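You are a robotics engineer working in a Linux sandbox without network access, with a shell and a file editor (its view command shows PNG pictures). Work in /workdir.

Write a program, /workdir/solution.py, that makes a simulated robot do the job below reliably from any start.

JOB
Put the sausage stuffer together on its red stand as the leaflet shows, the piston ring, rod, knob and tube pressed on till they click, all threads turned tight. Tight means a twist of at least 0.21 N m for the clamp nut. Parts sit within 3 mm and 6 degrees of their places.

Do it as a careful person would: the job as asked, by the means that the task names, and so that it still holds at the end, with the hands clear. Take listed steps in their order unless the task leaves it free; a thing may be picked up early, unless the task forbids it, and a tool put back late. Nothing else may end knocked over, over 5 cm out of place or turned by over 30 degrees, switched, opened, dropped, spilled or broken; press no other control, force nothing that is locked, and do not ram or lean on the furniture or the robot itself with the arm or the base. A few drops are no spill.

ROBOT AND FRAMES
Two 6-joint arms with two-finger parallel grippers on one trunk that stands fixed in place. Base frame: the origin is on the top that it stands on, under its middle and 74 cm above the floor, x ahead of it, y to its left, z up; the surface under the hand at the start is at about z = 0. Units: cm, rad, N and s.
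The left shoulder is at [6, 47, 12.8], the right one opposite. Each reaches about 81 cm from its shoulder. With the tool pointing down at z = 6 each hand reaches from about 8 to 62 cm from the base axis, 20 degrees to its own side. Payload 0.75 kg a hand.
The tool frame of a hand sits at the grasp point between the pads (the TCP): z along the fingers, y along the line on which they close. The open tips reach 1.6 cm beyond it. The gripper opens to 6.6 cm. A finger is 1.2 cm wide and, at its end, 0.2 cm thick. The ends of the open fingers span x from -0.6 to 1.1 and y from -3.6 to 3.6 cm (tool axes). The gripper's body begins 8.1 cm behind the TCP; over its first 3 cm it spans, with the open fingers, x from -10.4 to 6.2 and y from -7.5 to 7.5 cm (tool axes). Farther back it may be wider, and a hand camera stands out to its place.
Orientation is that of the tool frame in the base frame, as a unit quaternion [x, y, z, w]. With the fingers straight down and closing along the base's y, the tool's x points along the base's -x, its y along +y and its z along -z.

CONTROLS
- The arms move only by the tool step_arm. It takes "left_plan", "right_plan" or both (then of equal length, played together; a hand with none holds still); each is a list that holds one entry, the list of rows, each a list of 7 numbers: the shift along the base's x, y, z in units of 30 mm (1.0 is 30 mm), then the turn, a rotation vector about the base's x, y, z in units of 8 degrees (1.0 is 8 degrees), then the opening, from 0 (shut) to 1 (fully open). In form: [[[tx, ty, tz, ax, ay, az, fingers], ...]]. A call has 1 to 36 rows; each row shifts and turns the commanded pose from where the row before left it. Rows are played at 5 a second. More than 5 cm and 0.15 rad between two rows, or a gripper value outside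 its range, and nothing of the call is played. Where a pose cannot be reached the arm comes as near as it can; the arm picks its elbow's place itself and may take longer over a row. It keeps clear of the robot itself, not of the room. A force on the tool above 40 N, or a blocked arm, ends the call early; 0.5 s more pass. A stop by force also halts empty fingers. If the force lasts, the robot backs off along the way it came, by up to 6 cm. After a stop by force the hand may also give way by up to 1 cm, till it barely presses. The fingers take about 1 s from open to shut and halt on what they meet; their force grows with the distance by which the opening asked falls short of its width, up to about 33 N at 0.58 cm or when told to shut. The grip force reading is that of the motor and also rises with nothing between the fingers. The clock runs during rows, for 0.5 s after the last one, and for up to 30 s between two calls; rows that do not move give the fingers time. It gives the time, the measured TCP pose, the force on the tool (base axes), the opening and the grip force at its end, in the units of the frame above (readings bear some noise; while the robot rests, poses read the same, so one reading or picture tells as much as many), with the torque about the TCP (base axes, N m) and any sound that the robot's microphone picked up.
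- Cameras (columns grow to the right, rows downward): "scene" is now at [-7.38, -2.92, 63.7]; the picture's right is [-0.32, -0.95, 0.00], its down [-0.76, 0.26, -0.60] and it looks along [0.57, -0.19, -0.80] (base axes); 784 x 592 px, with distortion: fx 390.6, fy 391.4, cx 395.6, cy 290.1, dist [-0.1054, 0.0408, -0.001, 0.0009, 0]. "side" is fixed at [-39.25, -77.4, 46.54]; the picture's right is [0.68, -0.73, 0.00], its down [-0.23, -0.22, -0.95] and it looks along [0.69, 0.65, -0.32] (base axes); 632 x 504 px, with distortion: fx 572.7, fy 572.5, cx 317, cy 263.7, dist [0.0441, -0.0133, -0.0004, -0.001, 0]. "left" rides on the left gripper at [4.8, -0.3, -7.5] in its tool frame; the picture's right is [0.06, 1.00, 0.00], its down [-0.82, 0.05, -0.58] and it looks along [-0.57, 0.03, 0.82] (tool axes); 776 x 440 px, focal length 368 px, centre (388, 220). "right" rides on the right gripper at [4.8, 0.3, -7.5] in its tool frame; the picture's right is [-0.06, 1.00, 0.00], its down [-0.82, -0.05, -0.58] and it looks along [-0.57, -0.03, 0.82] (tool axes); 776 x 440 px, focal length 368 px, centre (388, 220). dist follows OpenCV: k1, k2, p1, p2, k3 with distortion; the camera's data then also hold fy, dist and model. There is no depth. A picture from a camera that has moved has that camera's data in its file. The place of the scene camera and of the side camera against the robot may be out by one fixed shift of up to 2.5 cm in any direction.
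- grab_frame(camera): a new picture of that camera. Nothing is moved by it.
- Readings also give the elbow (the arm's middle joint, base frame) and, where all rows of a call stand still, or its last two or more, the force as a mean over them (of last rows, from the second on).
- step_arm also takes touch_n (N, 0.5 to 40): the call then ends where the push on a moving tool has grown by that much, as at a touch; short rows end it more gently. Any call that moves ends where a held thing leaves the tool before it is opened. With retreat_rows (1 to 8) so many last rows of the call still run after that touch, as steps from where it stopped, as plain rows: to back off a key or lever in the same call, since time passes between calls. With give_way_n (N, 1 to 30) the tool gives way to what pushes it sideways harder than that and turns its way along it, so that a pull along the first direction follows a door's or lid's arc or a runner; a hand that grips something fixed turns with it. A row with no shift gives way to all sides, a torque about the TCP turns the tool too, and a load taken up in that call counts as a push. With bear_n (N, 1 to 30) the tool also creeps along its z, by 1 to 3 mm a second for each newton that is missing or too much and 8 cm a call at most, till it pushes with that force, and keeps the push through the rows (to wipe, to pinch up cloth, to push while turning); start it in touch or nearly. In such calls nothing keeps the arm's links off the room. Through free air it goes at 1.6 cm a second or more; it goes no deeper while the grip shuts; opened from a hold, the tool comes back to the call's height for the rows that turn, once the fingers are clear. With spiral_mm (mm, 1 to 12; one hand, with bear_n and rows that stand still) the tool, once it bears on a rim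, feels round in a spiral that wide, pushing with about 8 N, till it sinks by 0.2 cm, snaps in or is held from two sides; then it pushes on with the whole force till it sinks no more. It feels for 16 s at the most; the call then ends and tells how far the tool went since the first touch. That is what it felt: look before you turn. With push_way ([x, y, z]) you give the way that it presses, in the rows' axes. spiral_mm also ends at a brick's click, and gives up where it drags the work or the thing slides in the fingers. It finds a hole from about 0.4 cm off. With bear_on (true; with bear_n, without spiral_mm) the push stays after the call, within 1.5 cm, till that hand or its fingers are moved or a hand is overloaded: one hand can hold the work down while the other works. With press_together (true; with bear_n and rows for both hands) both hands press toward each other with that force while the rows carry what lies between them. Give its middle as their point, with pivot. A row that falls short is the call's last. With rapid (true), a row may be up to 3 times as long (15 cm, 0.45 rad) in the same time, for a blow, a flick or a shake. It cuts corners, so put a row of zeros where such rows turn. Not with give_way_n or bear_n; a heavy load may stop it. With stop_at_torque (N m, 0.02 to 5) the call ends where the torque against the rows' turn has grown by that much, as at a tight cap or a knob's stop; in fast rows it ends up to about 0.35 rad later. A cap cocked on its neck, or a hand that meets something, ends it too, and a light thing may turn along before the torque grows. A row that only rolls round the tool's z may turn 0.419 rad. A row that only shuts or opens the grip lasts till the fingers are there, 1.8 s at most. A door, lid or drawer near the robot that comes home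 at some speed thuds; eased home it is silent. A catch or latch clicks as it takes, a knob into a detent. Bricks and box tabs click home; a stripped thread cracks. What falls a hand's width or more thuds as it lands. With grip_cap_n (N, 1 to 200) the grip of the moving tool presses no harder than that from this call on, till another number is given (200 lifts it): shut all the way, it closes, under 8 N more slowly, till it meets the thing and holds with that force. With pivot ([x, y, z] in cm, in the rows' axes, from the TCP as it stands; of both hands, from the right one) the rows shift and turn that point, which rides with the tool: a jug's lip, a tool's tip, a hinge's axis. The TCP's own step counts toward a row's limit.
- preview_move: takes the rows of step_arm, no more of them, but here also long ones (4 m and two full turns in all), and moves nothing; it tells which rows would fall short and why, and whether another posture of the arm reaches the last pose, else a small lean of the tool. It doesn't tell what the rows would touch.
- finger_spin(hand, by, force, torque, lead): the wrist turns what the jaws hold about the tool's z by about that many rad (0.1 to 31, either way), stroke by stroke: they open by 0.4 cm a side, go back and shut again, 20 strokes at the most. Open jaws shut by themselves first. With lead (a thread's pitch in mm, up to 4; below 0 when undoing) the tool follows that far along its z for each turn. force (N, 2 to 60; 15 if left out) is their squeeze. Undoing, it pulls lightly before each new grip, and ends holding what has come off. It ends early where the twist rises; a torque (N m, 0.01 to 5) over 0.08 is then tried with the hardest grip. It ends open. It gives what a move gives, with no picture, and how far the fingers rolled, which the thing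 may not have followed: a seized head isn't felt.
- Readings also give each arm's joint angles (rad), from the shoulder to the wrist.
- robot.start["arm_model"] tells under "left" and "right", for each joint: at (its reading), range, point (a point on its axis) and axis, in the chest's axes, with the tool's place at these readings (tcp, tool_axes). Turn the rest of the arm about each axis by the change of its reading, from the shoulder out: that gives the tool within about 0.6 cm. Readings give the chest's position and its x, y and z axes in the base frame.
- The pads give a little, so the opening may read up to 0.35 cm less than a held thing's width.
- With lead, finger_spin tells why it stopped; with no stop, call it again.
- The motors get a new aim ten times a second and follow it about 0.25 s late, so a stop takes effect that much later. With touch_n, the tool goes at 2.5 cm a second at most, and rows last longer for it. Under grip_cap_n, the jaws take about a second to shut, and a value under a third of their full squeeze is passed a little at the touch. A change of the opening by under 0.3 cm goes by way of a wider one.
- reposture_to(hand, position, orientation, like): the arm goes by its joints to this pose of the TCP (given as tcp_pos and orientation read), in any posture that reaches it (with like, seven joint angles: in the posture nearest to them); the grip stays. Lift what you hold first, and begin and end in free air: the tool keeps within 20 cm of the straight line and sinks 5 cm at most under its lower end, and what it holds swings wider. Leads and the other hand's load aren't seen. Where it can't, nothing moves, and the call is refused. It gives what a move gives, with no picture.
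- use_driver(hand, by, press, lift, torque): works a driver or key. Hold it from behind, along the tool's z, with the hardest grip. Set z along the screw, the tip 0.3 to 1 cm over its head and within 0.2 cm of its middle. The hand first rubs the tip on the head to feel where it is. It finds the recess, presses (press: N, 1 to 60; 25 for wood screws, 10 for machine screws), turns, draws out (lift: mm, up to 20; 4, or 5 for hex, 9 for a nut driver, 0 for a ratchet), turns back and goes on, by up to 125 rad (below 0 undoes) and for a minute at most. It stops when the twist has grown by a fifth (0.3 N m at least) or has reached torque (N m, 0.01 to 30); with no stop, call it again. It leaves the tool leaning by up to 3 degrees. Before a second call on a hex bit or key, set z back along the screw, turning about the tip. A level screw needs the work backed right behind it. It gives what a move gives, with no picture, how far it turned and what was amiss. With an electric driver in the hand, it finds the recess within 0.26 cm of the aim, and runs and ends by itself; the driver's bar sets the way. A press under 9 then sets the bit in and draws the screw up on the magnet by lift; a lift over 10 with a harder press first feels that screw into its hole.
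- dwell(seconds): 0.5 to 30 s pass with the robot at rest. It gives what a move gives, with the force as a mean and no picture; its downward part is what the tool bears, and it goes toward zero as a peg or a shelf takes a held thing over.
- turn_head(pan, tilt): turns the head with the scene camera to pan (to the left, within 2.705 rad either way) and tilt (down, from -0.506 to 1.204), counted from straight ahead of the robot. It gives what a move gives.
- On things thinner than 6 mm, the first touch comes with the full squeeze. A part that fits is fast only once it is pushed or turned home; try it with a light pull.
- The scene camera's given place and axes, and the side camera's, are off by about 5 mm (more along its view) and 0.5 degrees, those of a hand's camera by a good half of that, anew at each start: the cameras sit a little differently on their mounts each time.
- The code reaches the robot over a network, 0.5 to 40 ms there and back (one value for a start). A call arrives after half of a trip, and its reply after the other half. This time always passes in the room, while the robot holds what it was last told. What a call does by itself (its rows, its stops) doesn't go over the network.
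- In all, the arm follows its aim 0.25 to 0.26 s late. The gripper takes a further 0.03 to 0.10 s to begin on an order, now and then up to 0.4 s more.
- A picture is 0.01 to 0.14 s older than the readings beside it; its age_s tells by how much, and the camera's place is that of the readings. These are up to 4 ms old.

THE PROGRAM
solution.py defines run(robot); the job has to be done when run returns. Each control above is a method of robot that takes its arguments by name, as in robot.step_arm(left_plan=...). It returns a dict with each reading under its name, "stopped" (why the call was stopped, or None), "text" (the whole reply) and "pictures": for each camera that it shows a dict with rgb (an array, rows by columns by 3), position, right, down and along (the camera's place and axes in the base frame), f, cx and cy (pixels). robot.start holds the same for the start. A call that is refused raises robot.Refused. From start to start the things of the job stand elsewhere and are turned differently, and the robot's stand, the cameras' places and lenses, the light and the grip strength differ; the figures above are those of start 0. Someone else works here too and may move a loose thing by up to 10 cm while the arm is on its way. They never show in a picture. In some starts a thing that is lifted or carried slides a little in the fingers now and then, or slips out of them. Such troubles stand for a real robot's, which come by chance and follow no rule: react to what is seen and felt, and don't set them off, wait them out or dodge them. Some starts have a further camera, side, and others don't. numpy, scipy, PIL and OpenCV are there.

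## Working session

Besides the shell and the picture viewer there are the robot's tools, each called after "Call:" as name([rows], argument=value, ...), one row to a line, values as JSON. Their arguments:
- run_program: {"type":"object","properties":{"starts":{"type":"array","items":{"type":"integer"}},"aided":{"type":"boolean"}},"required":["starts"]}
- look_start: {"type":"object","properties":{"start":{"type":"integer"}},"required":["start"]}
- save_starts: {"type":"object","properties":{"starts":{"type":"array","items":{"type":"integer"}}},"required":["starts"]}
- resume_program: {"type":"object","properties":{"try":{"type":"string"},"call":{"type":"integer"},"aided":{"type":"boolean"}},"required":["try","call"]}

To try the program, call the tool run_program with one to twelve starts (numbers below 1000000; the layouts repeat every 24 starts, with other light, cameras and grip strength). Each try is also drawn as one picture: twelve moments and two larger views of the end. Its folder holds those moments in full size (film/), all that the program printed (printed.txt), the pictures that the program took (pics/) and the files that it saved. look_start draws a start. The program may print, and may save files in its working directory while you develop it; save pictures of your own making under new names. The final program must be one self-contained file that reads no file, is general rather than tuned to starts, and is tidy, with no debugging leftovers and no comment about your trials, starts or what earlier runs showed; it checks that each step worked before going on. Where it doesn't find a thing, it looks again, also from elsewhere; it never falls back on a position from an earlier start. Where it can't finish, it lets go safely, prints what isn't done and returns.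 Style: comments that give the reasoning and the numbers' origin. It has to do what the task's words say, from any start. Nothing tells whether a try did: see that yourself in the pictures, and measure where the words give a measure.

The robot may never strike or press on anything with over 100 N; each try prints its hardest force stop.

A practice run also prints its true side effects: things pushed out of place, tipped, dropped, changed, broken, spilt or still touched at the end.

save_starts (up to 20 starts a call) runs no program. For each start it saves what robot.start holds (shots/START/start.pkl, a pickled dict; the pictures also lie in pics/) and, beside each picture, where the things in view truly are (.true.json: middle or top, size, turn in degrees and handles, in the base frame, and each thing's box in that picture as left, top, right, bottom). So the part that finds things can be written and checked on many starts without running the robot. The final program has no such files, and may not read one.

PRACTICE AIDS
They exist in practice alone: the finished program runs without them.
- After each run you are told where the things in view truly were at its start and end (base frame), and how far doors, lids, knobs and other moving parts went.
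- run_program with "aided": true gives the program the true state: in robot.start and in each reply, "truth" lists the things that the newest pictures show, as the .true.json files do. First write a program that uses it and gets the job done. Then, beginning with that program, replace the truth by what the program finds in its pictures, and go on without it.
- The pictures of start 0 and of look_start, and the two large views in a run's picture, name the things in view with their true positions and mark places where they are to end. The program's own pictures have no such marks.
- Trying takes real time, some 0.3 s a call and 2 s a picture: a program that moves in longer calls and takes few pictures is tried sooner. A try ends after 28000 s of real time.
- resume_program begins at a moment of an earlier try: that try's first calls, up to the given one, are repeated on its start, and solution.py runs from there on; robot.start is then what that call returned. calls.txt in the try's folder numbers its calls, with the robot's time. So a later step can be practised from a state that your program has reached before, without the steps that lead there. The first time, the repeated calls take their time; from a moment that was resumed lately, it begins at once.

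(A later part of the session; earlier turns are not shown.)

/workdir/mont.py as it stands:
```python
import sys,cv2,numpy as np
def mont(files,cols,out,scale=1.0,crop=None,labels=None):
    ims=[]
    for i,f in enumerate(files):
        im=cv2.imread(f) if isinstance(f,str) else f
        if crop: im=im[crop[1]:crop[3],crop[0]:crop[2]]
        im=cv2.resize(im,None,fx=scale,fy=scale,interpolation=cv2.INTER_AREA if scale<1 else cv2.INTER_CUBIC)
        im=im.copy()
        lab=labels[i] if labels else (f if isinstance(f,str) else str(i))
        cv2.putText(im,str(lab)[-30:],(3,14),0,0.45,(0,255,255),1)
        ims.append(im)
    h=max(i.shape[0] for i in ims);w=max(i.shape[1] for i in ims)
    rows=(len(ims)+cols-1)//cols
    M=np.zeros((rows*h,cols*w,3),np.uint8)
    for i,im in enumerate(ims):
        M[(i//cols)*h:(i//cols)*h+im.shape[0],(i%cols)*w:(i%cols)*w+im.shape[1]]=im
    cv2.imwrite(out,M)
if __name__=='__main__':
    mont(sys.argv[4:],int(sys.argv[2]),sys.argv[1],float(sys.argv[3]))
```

```bash
cd /workdir; ls -R runs/003_start0; cat runs/003_start0/calls.txt; head -60 runs/003_start0/printed.txt; grep ^err runs/003_start0/printed.txt
```

```text
runs/003_start0:
calls.txt
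film
film.png
pics
printed.txt
solution.py

runs/003_start0/film:
00_0s.png
01_0s.png
02_6s.png
03_6s.png
04_6s.png
05_6s.png
06_13s.png
07_13s.png
08_13s.png
09_13s.png
10_18s.png
11_18s.png

runs/003_start0/pics:
000_left.json
000_left.png
000_right.json
000_right.png
000_scene.json
000_scene.png
000_side.json
000_side.png
002_right.json
002_right.png
004_right.json
004_right.png
007_right.json
007_right.png
009_right.json
009_right.png
011_right.json
011_right.png
014_right.json
014_right.png
016_right.json
016_right.png
018_right.json
018_right.png
1 2.8 s step_arm
2 2.8 s grab_frame
3 4.5 s step_arm
4 4.5 s grab_frame
5 6.5 s step_arm
6 6.5 s grab_frame
7 8.6 s step_arm
8 8.7 s grab_frame
9 10.8 s step_arm
10 10.8 s grab_frame
11 13.3 s step_arm
12 13.4 s grab_frame
13 15.5 s step_arm
14 15.5 s grab_frame
15 17.6 s step_arm
16 17.7 s grab_frame
/workdir/runs/003_start0 ['.link', 'solution.py', 'printed.txt', 'pics']
['Refused', 'start']
t: 2.8
left_tcp_pos: [30.06, 47.07, 34.59]
left_orientation: [0.001, 1.0, 0.001, -0.004]
left_force: [-1.7, -0.5, -1.5]
left_mean force: [-1.25, -1.38, -2.11]
left_ft_torque: [0.06, -0.21, 0.02]
left_gripper_width: 6.6
left_finger_force: 0.1
left_joint angles: [-0.002, -0.314, 0.0, 1.496, -0.003, 1.967, -0.003]
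left_elbow: [2.41, 46.99, 43.22]
right_tcp_pos: [45.54, -25.03, 27.64]
right_orientation: [-0.004, 0.976, 0.002, 0.217]
right_force: [-10.7, -6.1, -6.3]
right_mean force: [-10.8, -6.77, -6.6]
right_ft_torque: [-0.12, 0.34, -0.03]
right_gripper_width: 6.6
right_finger_force: 0.1
right_joint angles: [0.613, 0.077, 0.0, 1.377, -0.25, 1.328, 0.621]
right_elbow: [12.72, -42.3, 42.31]
right joints allow a turn about the tool's z of: [2.443, -3.665]
chest position: [-0.01, -0.03, 12.79]
chest axes: [[1.0, 0.0, 0.0], [0.0, 1.0, 0.0], [0.0, 0.0, 1.0]]
head pan, tilt: [-0.326, 0.93]
['stopped', 'text', 't', 'left_tcp_pos', 'left_orientation', 'left_force', 'left_mean force', 'left_ft_torque', 'left_gripper_width', 'left_finger_force', 'left_joint angles', 'left_elbow', 'right_tcp_pos', 'right_orientation', 'right_force', 'right_mean force', 'right_ft_torque', 'right_gripper_width', 'right_finger_force', 'right_joint angles', 'right_elbow', "right joints allow a turn about the tool's z of", 'chest position', 'chest axes', 'head pan, tilt', 'truth', 'pictures'] []
err [-0.46 -0.03 -0.36] [0.1211622  0.71304933 0.49802824]
taken ['stopped', 'text', 'taken', 'truth', 'pictures']
t: 4.5
left_tcp_pos: [30.06, 47.08, 34.59]
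left_orientation: [0.0, 1.0, 0.001, -0.004]
left_force: [-0.9, -1.0, -2.8]
left_mean force: [-0.99, -0.84, -1.94]
left_ft_torque: [0.07, -0.2, 0.04]
left_gripper_width: 6.6
left_finger_force: 0.1
left_joint angles: [-0.002, -0.314, 0.0, 1.496, -0.003, 1.967, -0.003]
left_elbow: [2.41, 46.99, 43.22]
right_tcp_pos: [52.0, -29.1, 23.94]
right_orientation: [0.0, 0.975, -0.001, 0.224]
right_force: [-12.4, -5.3, -4.8]
right_mean force: [-12.89, -5.54, -5.07]
right_ft_torque: [-0.22, 0.26, -0.1]
right_gripper_width: 6.6
right_finger_force: 0.1
right_joint angles: [0.449, 0.185, 0.0, 1.363, -0.208, 1.19, 0.487]
right_elbow: [16.19, -42.09, 41.2]
right joints allow a turn about the tool's z of: [2.443, -3.491]
chest position: [-0.01, -0.03, 12.79]
chest axes: [[1.0, 0.0, 0.0], [0.0, 1.0, 0.0], [0.0, 0.0, 1.0]]
head pan, tilt: [-0.326, 0.93]
['stopped', 'text', 't', 'left_tcp_pos', 'left_orientation', 'left_force', 'left_mean force', 'left_ft_torque', 'left_gripper_width', 'left_finger_force', 'left_joint angles', 'left_elbow', 'right_tcp_pos', 'right_orientation', 'right_force', 'right_mean force', 'right_ft_torque', 'right_gripper_width', 'right_finger_force', 'right_joint angles', 'right_elbow', "right joints allow a turn about the tool's z of", 'chest position', 'chest axes', 'head pan, tilt', 'truth', 'pictures'] []
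err [ 0.   -0.1  -0.06] [-0.11165844 -0.09452044 -0.02555587]
taken ['stopped', 'text', 'taken', 'truth', 'pictures']
t: 6.5
left_tcp_pos: [30.06, 47.08, 34.6]
left_orientation: [0.0, 1.0, 0.001, -0.004]
left_force: [-1.1, -0.8, -2.1]
left_mean force: [-0.62, -0.62, -1.5]
left_ft_torque: [0.08, -0.2, 0.05]
err [-0.46 -0.03 -0.36] [0.1211622  0.71304933 0.49802824]
err [ 0.   -0.1  -0.06] [-0.11165844 -0.09452044 -0.02555587]
err [ 0.11 -0.02 -0.05] [-0.16281886 -0.45518773  0.19782016]
err [ 0.8   0.35 -0.92] [-0.27334998  0.90433018 -0.718259  ]
err [-0.51 -0.33  1.08] [ 0.41029091 -1.17060046  0.50180584]
err [ 0.38  0.3  -0.44] [-1.14587052  0.34376116 -0.34376116]
err [-0.35 -0.31  0.13] [-0.34377216  0.34377216  0.22918144]
err [-0.04  0.02  1.07] [ 1.89462747 -0.53559679  0.46614617]
```

```bash
cd /workdir; python3 - <<'E'
import cv2
from mont import mont
P='runs/003_start0/pics/'
ims=[cv2.rotate(cv2.imread(P+f'{i:03d}_right.png'),cv2.ROTATE_180) for i in (2,4,7,9,11,14,16,18)]
mont(ims,2,'v/a.png',1.0)
E
```

```text
(no output)
```

View /workdir/v/a.png

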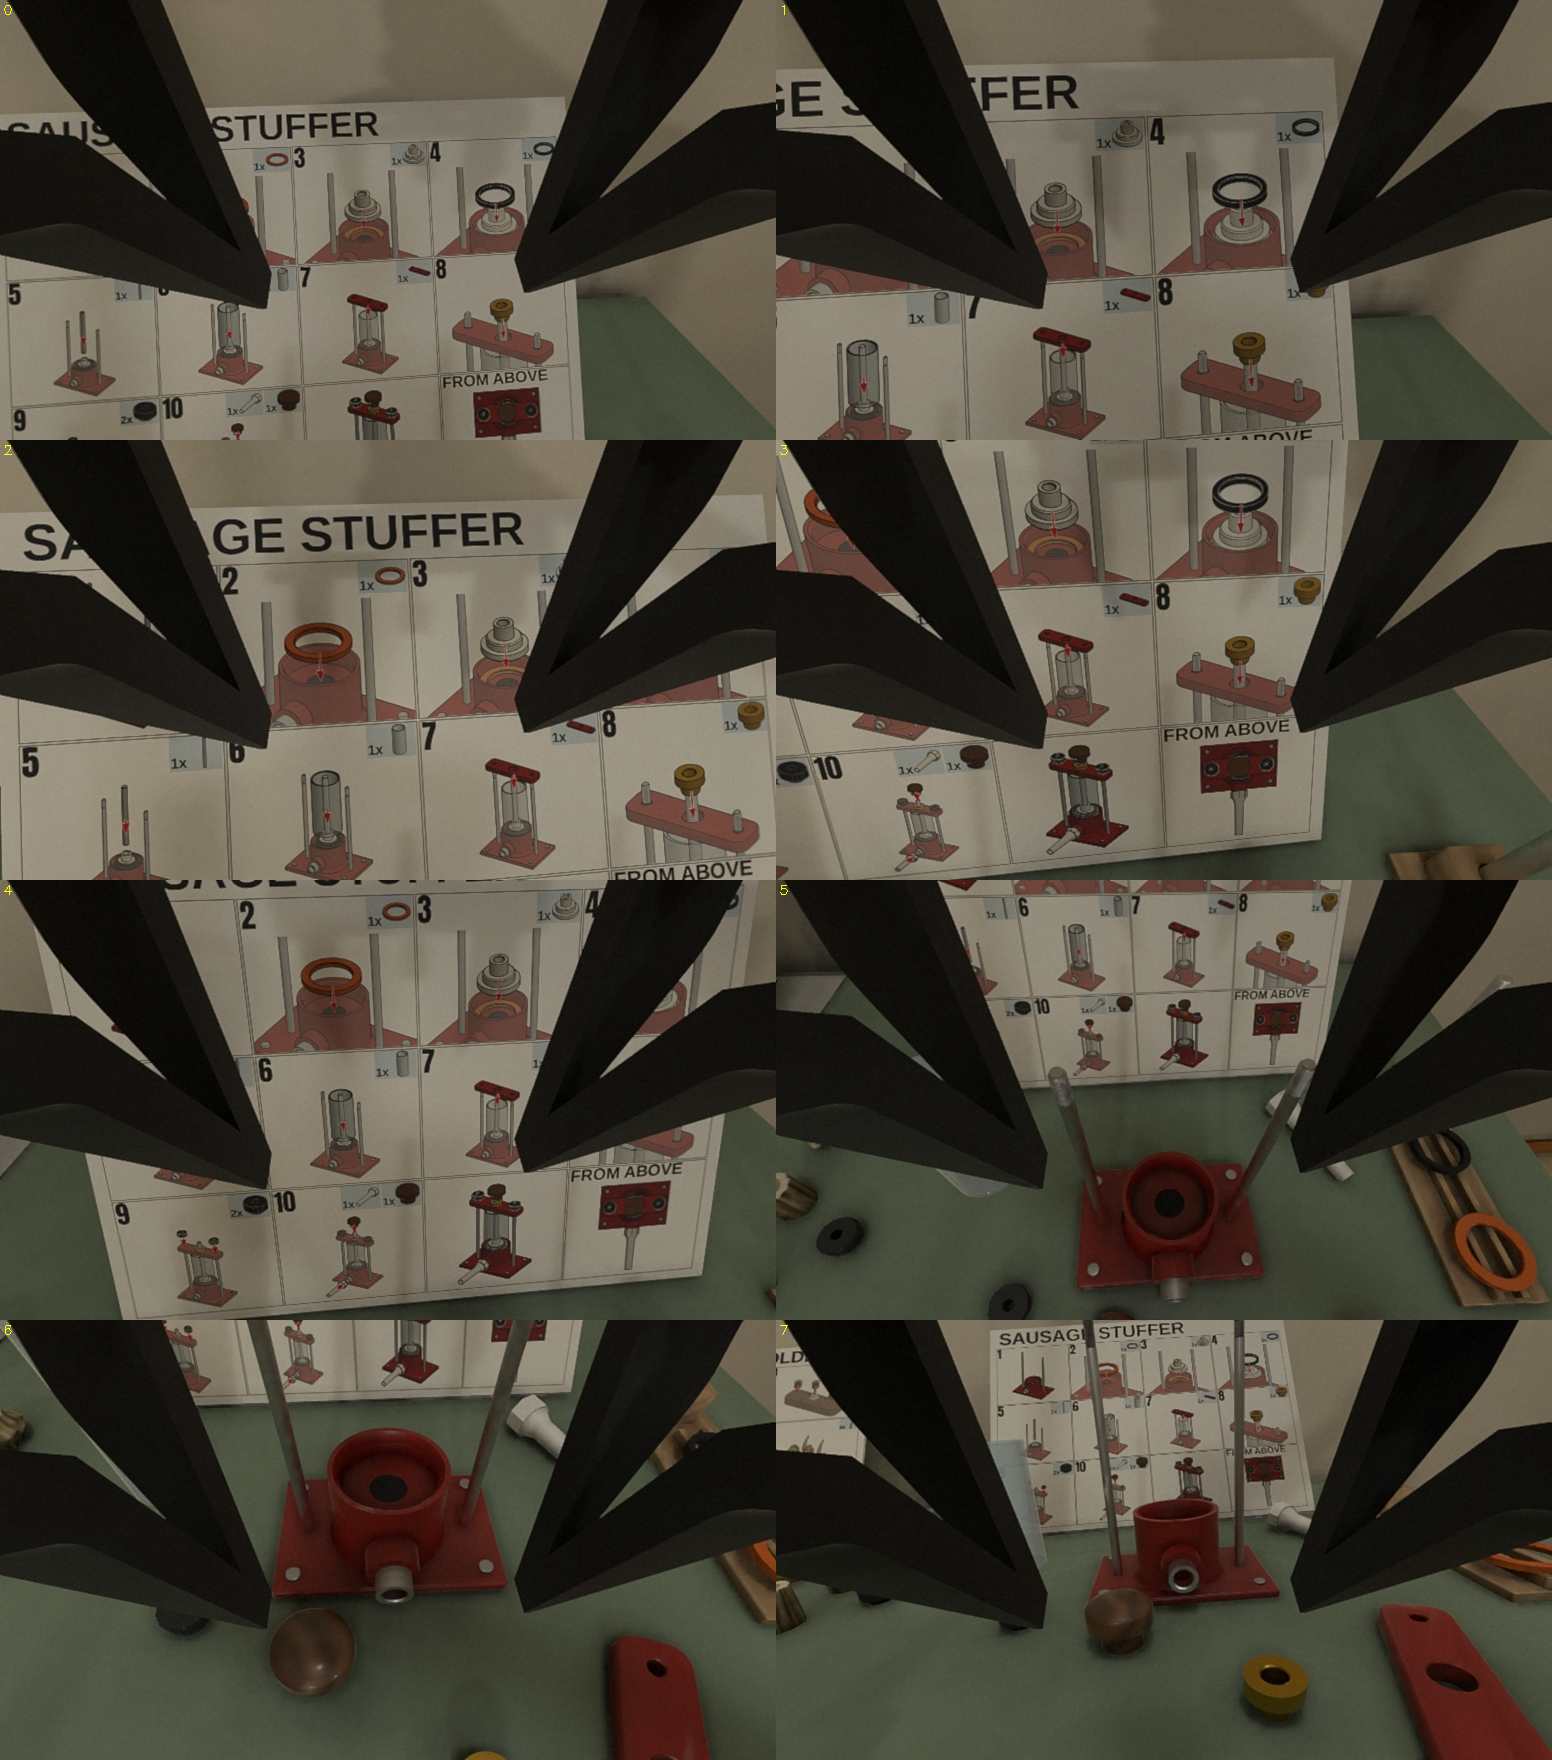

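```bash
cd /workdir; mkdir -p dev; cat > dev/exp_base.py <<'E'
import numpy as np, cv2, pickle, os, time
from scipy.spatial.transform import Rotation as Ro
def rot(v): return Ro.from_rotvec(v).as_matrix()
def rv(R): return Ro.from_matrix(R).as_rotvec()
DOWN=np.diag([-1.,1,-1])
def ori(yaw=0,pitch=0,roll=0):
    return rot([0,0,np.radians(yaw)])@rot([0,-np.radians(pitch),0])@rot([np.radians(roll),0,0])@DOWN
class X:
    def __init__(s,robot,hand='right'):
        s.robot=robot; s.h=hand; s.r=robot.start; s.log=[]; s.g=1.0
        s.cp,s.cR=s.pose(); s.n=0
        s.log.append(dict(kind='start',r={k:v for k,v in s.r.items() if k!='pictures'}))
    def pose(s):
        return np.array(s.r[s.h+'_tcp_pos']),Ro.from_quat(s.r[s.h+'_orientation']).as_matrix()
    def go(s,p,R=None,g=None,v=2.5,w=0.12,still=2,**kw):
        if g is not None: s.g=g
        if R is None: R=s.cR
        d=np.array(p)-s.cp; a=rv(R@s.cR.T)
        n=int(max(np.linalg.norm(d)/v,np.linalg.norm(a)/w))+1
        rows=[list(d/n/3)+list(np.degrees(a)/n/8)+[s.g]]*n+[[0]*6+[s.g]]*still
        while rows:
            s.r=s.robot.step_arm(**{s.h+'_plan':[rows[:36]]},**kw); rows=rows[36:]
        s.cp=np.array(p,float); s.cR=R
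        s.log.append(dict(kind='move',cp=s.cp.copy(),cR=s.cR.copy(),r={k:v for k,v in s.r.items() if k!='pictures'}))
        if s.r['stopped']: print('STOP',s.r['stopped'])
        return s.r
    def snap(s,cam=None):
        cam=cam or s.h
        r=s.robot.grab_frame(camera=cam)
        s.log.append(dict(kind='pic',cam=cam,pic=r['pictures'][cam],truth=r.get('truth'),r={k:v for k,v in s.r.items() if k!='pictures'}))
        return r
    def save(s):
        pickle.dump(s.log,open('log.pkl','wb'))
E
cat dev/exp_base.py - > solution.py <<'E'
def run(robot):
    x=X(robot); t0=time.time()
    print(robot.start['truth'])
    rng=np.random.default_rng(0)
    # small steps: stiction
    x.go([33,-20,28],ori())
    for ax in range(3):
        for sg in (1,-1):
            for i in range(8):
                d=np.zeros(3); d[ax]=0.2*sg
                x.go(x.cp+d,still=0)
    print('t',time.time()-t0)
    for i in range(30):
        x.go(np.array([33,-20,29])+rng.normal(0,1,3)*[1,1,.6],rot(rng.normal(0,0.04,3))@ori(),still=i%2*2)
    print('t',time.time()-t0)
    C=np.array([36,-20,6.])
    for yaw,pitch,z,back in [(0,0,26,10),(0,-20,28,2),(0,15,24,18),(35,0,26,10),(70,0,26,10),(90,-20,28,3),(90,0,26,10),(110,0,26,10),(45,-20,28,2),(-35,0,26,10),(-70,0,26,10),(-90,-20,28,3),(-90,0,30,10),(-45,-20,28,2),(0,-35,34,-3),(0,0,36,14),(0,0,18,13),(30,0,18,13),(-30,0,18,13),(0,20,12,18),(20,30,10,18),(-20,30,10,20)]:
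        u=np.array([np.cos(np.radians(yaw)),np.sin(np.radians(yaw)),0])
        p=C-u*back; p[2]=z
        x.go(p,ori(yaw,pitch)); r=x.snap()
    print(r['truth'])
    print('t',time.time()-t0)
    x.save()
E
```

```text
(no output)
```

Call:
run_program(starts=[0], aided=true)

```text
start 0: the program ran to its end; ended at 116 s after 123 calls; force stops 0; side effects: none; picture: runs/004_start0/film.png
truly, at the start (base frame, cm): base seal middle [31.4, -47.0, 2.0], turned 89.0 degrees; stuffer barrel middle [42.1, -4.0, 6.3], turned -154.0 degrees; piston middle [14.8, -3.5, 1.7], turned 92.0 degrees; yoke bar middle [20.2, -33.0, 0.6], turned -20.0 degrees; guide bush middle [20.3, -24.4, 1.0], turned 6.0 degrees; piston ring middle [40.7, -47.3, 2.1], turned 89.0 degrees; push rod middle [48.2, -47.5, 8.3], turned 89.0 degrees; clamp nut middle [30.0, -8.6, 0.8], turned -50.0 degrees; clamp nut middle [36.0, 5.9, 0.8], turned 88.0 degrees; palm knob middle [26.8, -16.4, 1.7], turned 33.0 degrees; stuffing tube middle [43.2, -35.6, 1.2], turned -60.0 degrees; walnut base middle [32.4, 41.7, 5.7], turned -90.0 degrees; candle middle [29.9, 67.0, 4.4], turned 90.0 degrees; candle middle [36.9, 67.0, 4.4], turned 90.0 degrees; candle cup middle [45.4, 34.2, 1.6], turned 90.0 degrees; candle middle [43.9, 67.0, 4.4], turned 90.0 degrees
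truly, at the end (base frame, cm): base seal middle [31.4, -47.0, 2.0], turned 89.0 degrees; stuffer barrel middle [42.1, -4.0, 6.3], turned -154.0 degrees; piston middle [14.8, -3.5, 1.7], turned 92.0 degrees; yoke bar middle [20.2, -33.0, 0.6], turned -20.0 degrees; guide bush middle [20.3, -24.4, 1.0], turned 6.0 degrees; piston ring middle [40.7, -47.3, 2.1], turned 89.0 degrees; push rod middle [48.2, -47.5, 8.3], turned 89.0 degrees; clamp nut middle [30.0, -8.6, 0.8], turned -50.0 degrees; clamp nut middle [36.0, 5.9, 0.8], turned 88.0 degrees; palm knob middle [26.8, -16.4, 1.7], turned 33.0 degrees; stuffing tube middle [43.2, -35.6, 1.2], turned -60.0 degrees; antler sleeve middle [25.4, 11.5, 1.7], turned 90.0 degrees; antler sleeve middle [32.4, 11.5, 1.7], turned 140.0 degrees; walnut base middle [32.4, 41.7, 5.7], turned -90.0 degrees; drip pan middle [25.4, 19.7, 0.6], turned 90.0 degrees; antler sleeve middle [39.4, 11.5, 1.7], turned -170.0 degrees
e', 'centre': [36.9, 67.0, 4.4], 'size': [2.2, 2.2, 7.7], 'yaw': 90.0, 'tilt': 0, 'foot_top_z': [0.5, 8.2]}, {'name': 'candle cup', 'centre': [45.4, 34.2, 1.6], 'size': [3.0, 3.0, 3.2], 'yaw': 90.0, 'tilt': 0, 'foot_top_z': [0.0, 3.2]}, {'name': 'candle', 'centre': [43.9, 67.0, 4.4], 'size': [2.2, 2.2, 7.7], 'yaw': 90.0, 'tilt': 0, 'foot_top_z': [0.5, 8.2]}]
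t 32.54608178138733
t 57.59877967834473
[{'name': 'base seal', 'centre': [31.4, -47.0, 2.0], 'size': [6.0, 5.8, 0.5], 'yaw': 89.0, 'tilt': 0, 'foot_top_z': [1.7, 2.2]}, {'name': 'stuffer barrel', 'centre': [42.1, -4.0, 6.3], 'size': [6.0, 6.0, 12.5], 'yaw': -154.0, 'tilt': 0, 'foot_top_z': [0.0, 12.5]}, {'name': 'piston', 'centre': [14.8, -3.5, 1.7], 'size': [5.2, 5.2, 3.4], 'yaw': 92.0, 'tilt': 0, 'foot_top_z': [0.0, 3.4]}, {'name': 'yoke bar', 'centre': [20.2, -33.0, 0.6], 'size': [14.2, 4.0, 1.2], 'yaw': -20.0, 'tilt': 0, 'foot_top_z': [0.0, 1.2]}, {'name': 'guide bush', 'centre': [20.3, -24.4, 1.0], 'size': [3.0, 2.9, 2.0], 'yaw': 6.0, 'tilt': 0, 'foot_top_z': [0.0, 2.0]}, {'name': 'piston ring', 'centre': [40.7, -47.3, 2.1], 'size': [5.2, 5.1, 0.7], 'yaw': 89.0, 'tilt': 0, 'foot_top_z': [1.7, 2.4]}, {'name': 'push rod', 'centre': [48.2, -47.5, 8.3], 'size': [1.2, 1.2, 15.0], 'yaw': 89.0, 'tilt': 0, 'foot_top_z': [0.8, 15.8]}, {'name': 'clamp nut', 'centre': [30.0, -8.6, 0.8], 'size': [3.0, 2.9, 1.6], 'yaw': -50.0, 'tilt': 0, 'foot_top_z': [0.0, 1.6]}, {'name': 'clamp nut', 'centre': [36.0, 5.9, 0.8], 'size': [3.0, 2.9, 1.6], 'yaw': 88.0, 'tilt': 0, 'foot_top_z': [0.0, 1.6]}, {'name': 'palm knob', 'centre': [26.8, -16.4, 1.7], 'size': [4.4, 4.4, 3.3], 'yaw': 33.0, 'tilt': 0, 'foot_top_z': [0.0, 3.3]}, {'name': 'stuffing tube', 'centre': [43.2, -35.6, 1.2], 'size': [3.3, 3.3, 10.0], 'yaw': -60.0, 'tilt': 95, 'foot_top_z': [-1.4, 3.8]}, {'name': 'antler sleeve', 'centre': [25.4, 11.5, 1.7], 'size': [3.1, 2.9, 3.4], 'yaw': 90.0, 'tilt': 0, 'foot_top_z': [0.0, 3.4]}, {'name': 'antler sleeve', 'centre': [32.4, 11.5, 1.7], 'size': [3.1, 2.9, 3.4], 'yaw': 140.0, 'tilt': 0, 'foot_top_z': [0.0, 3.4]}, {'name': 'walnut base', 'centre': [32.4, 41.7, 5.7], 'size': [29.0, 9.5, 11.3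], 'yaw': -90.0, 'tilt': 0, 'foot_top_z': [0.0, 11.3]}, {'name': 'drip pan', 'centre': [25.4, 19.7, 0.6], 'size': [5.6, 5.6, 1.1], 'yaw': 90.0, 'tilt': 0, 'foot_top_z': [0.0, 1.1]}, {'name': 'antler sleeve', 'centre': [39.4, 11.5, 1.7], 'size': [3.1, 2.9, 3.4], 'yaw': -170.0, 'tilt': 0, 'foot_top_z': [0.0, 3.4]}]
t 111.27162790298462
```

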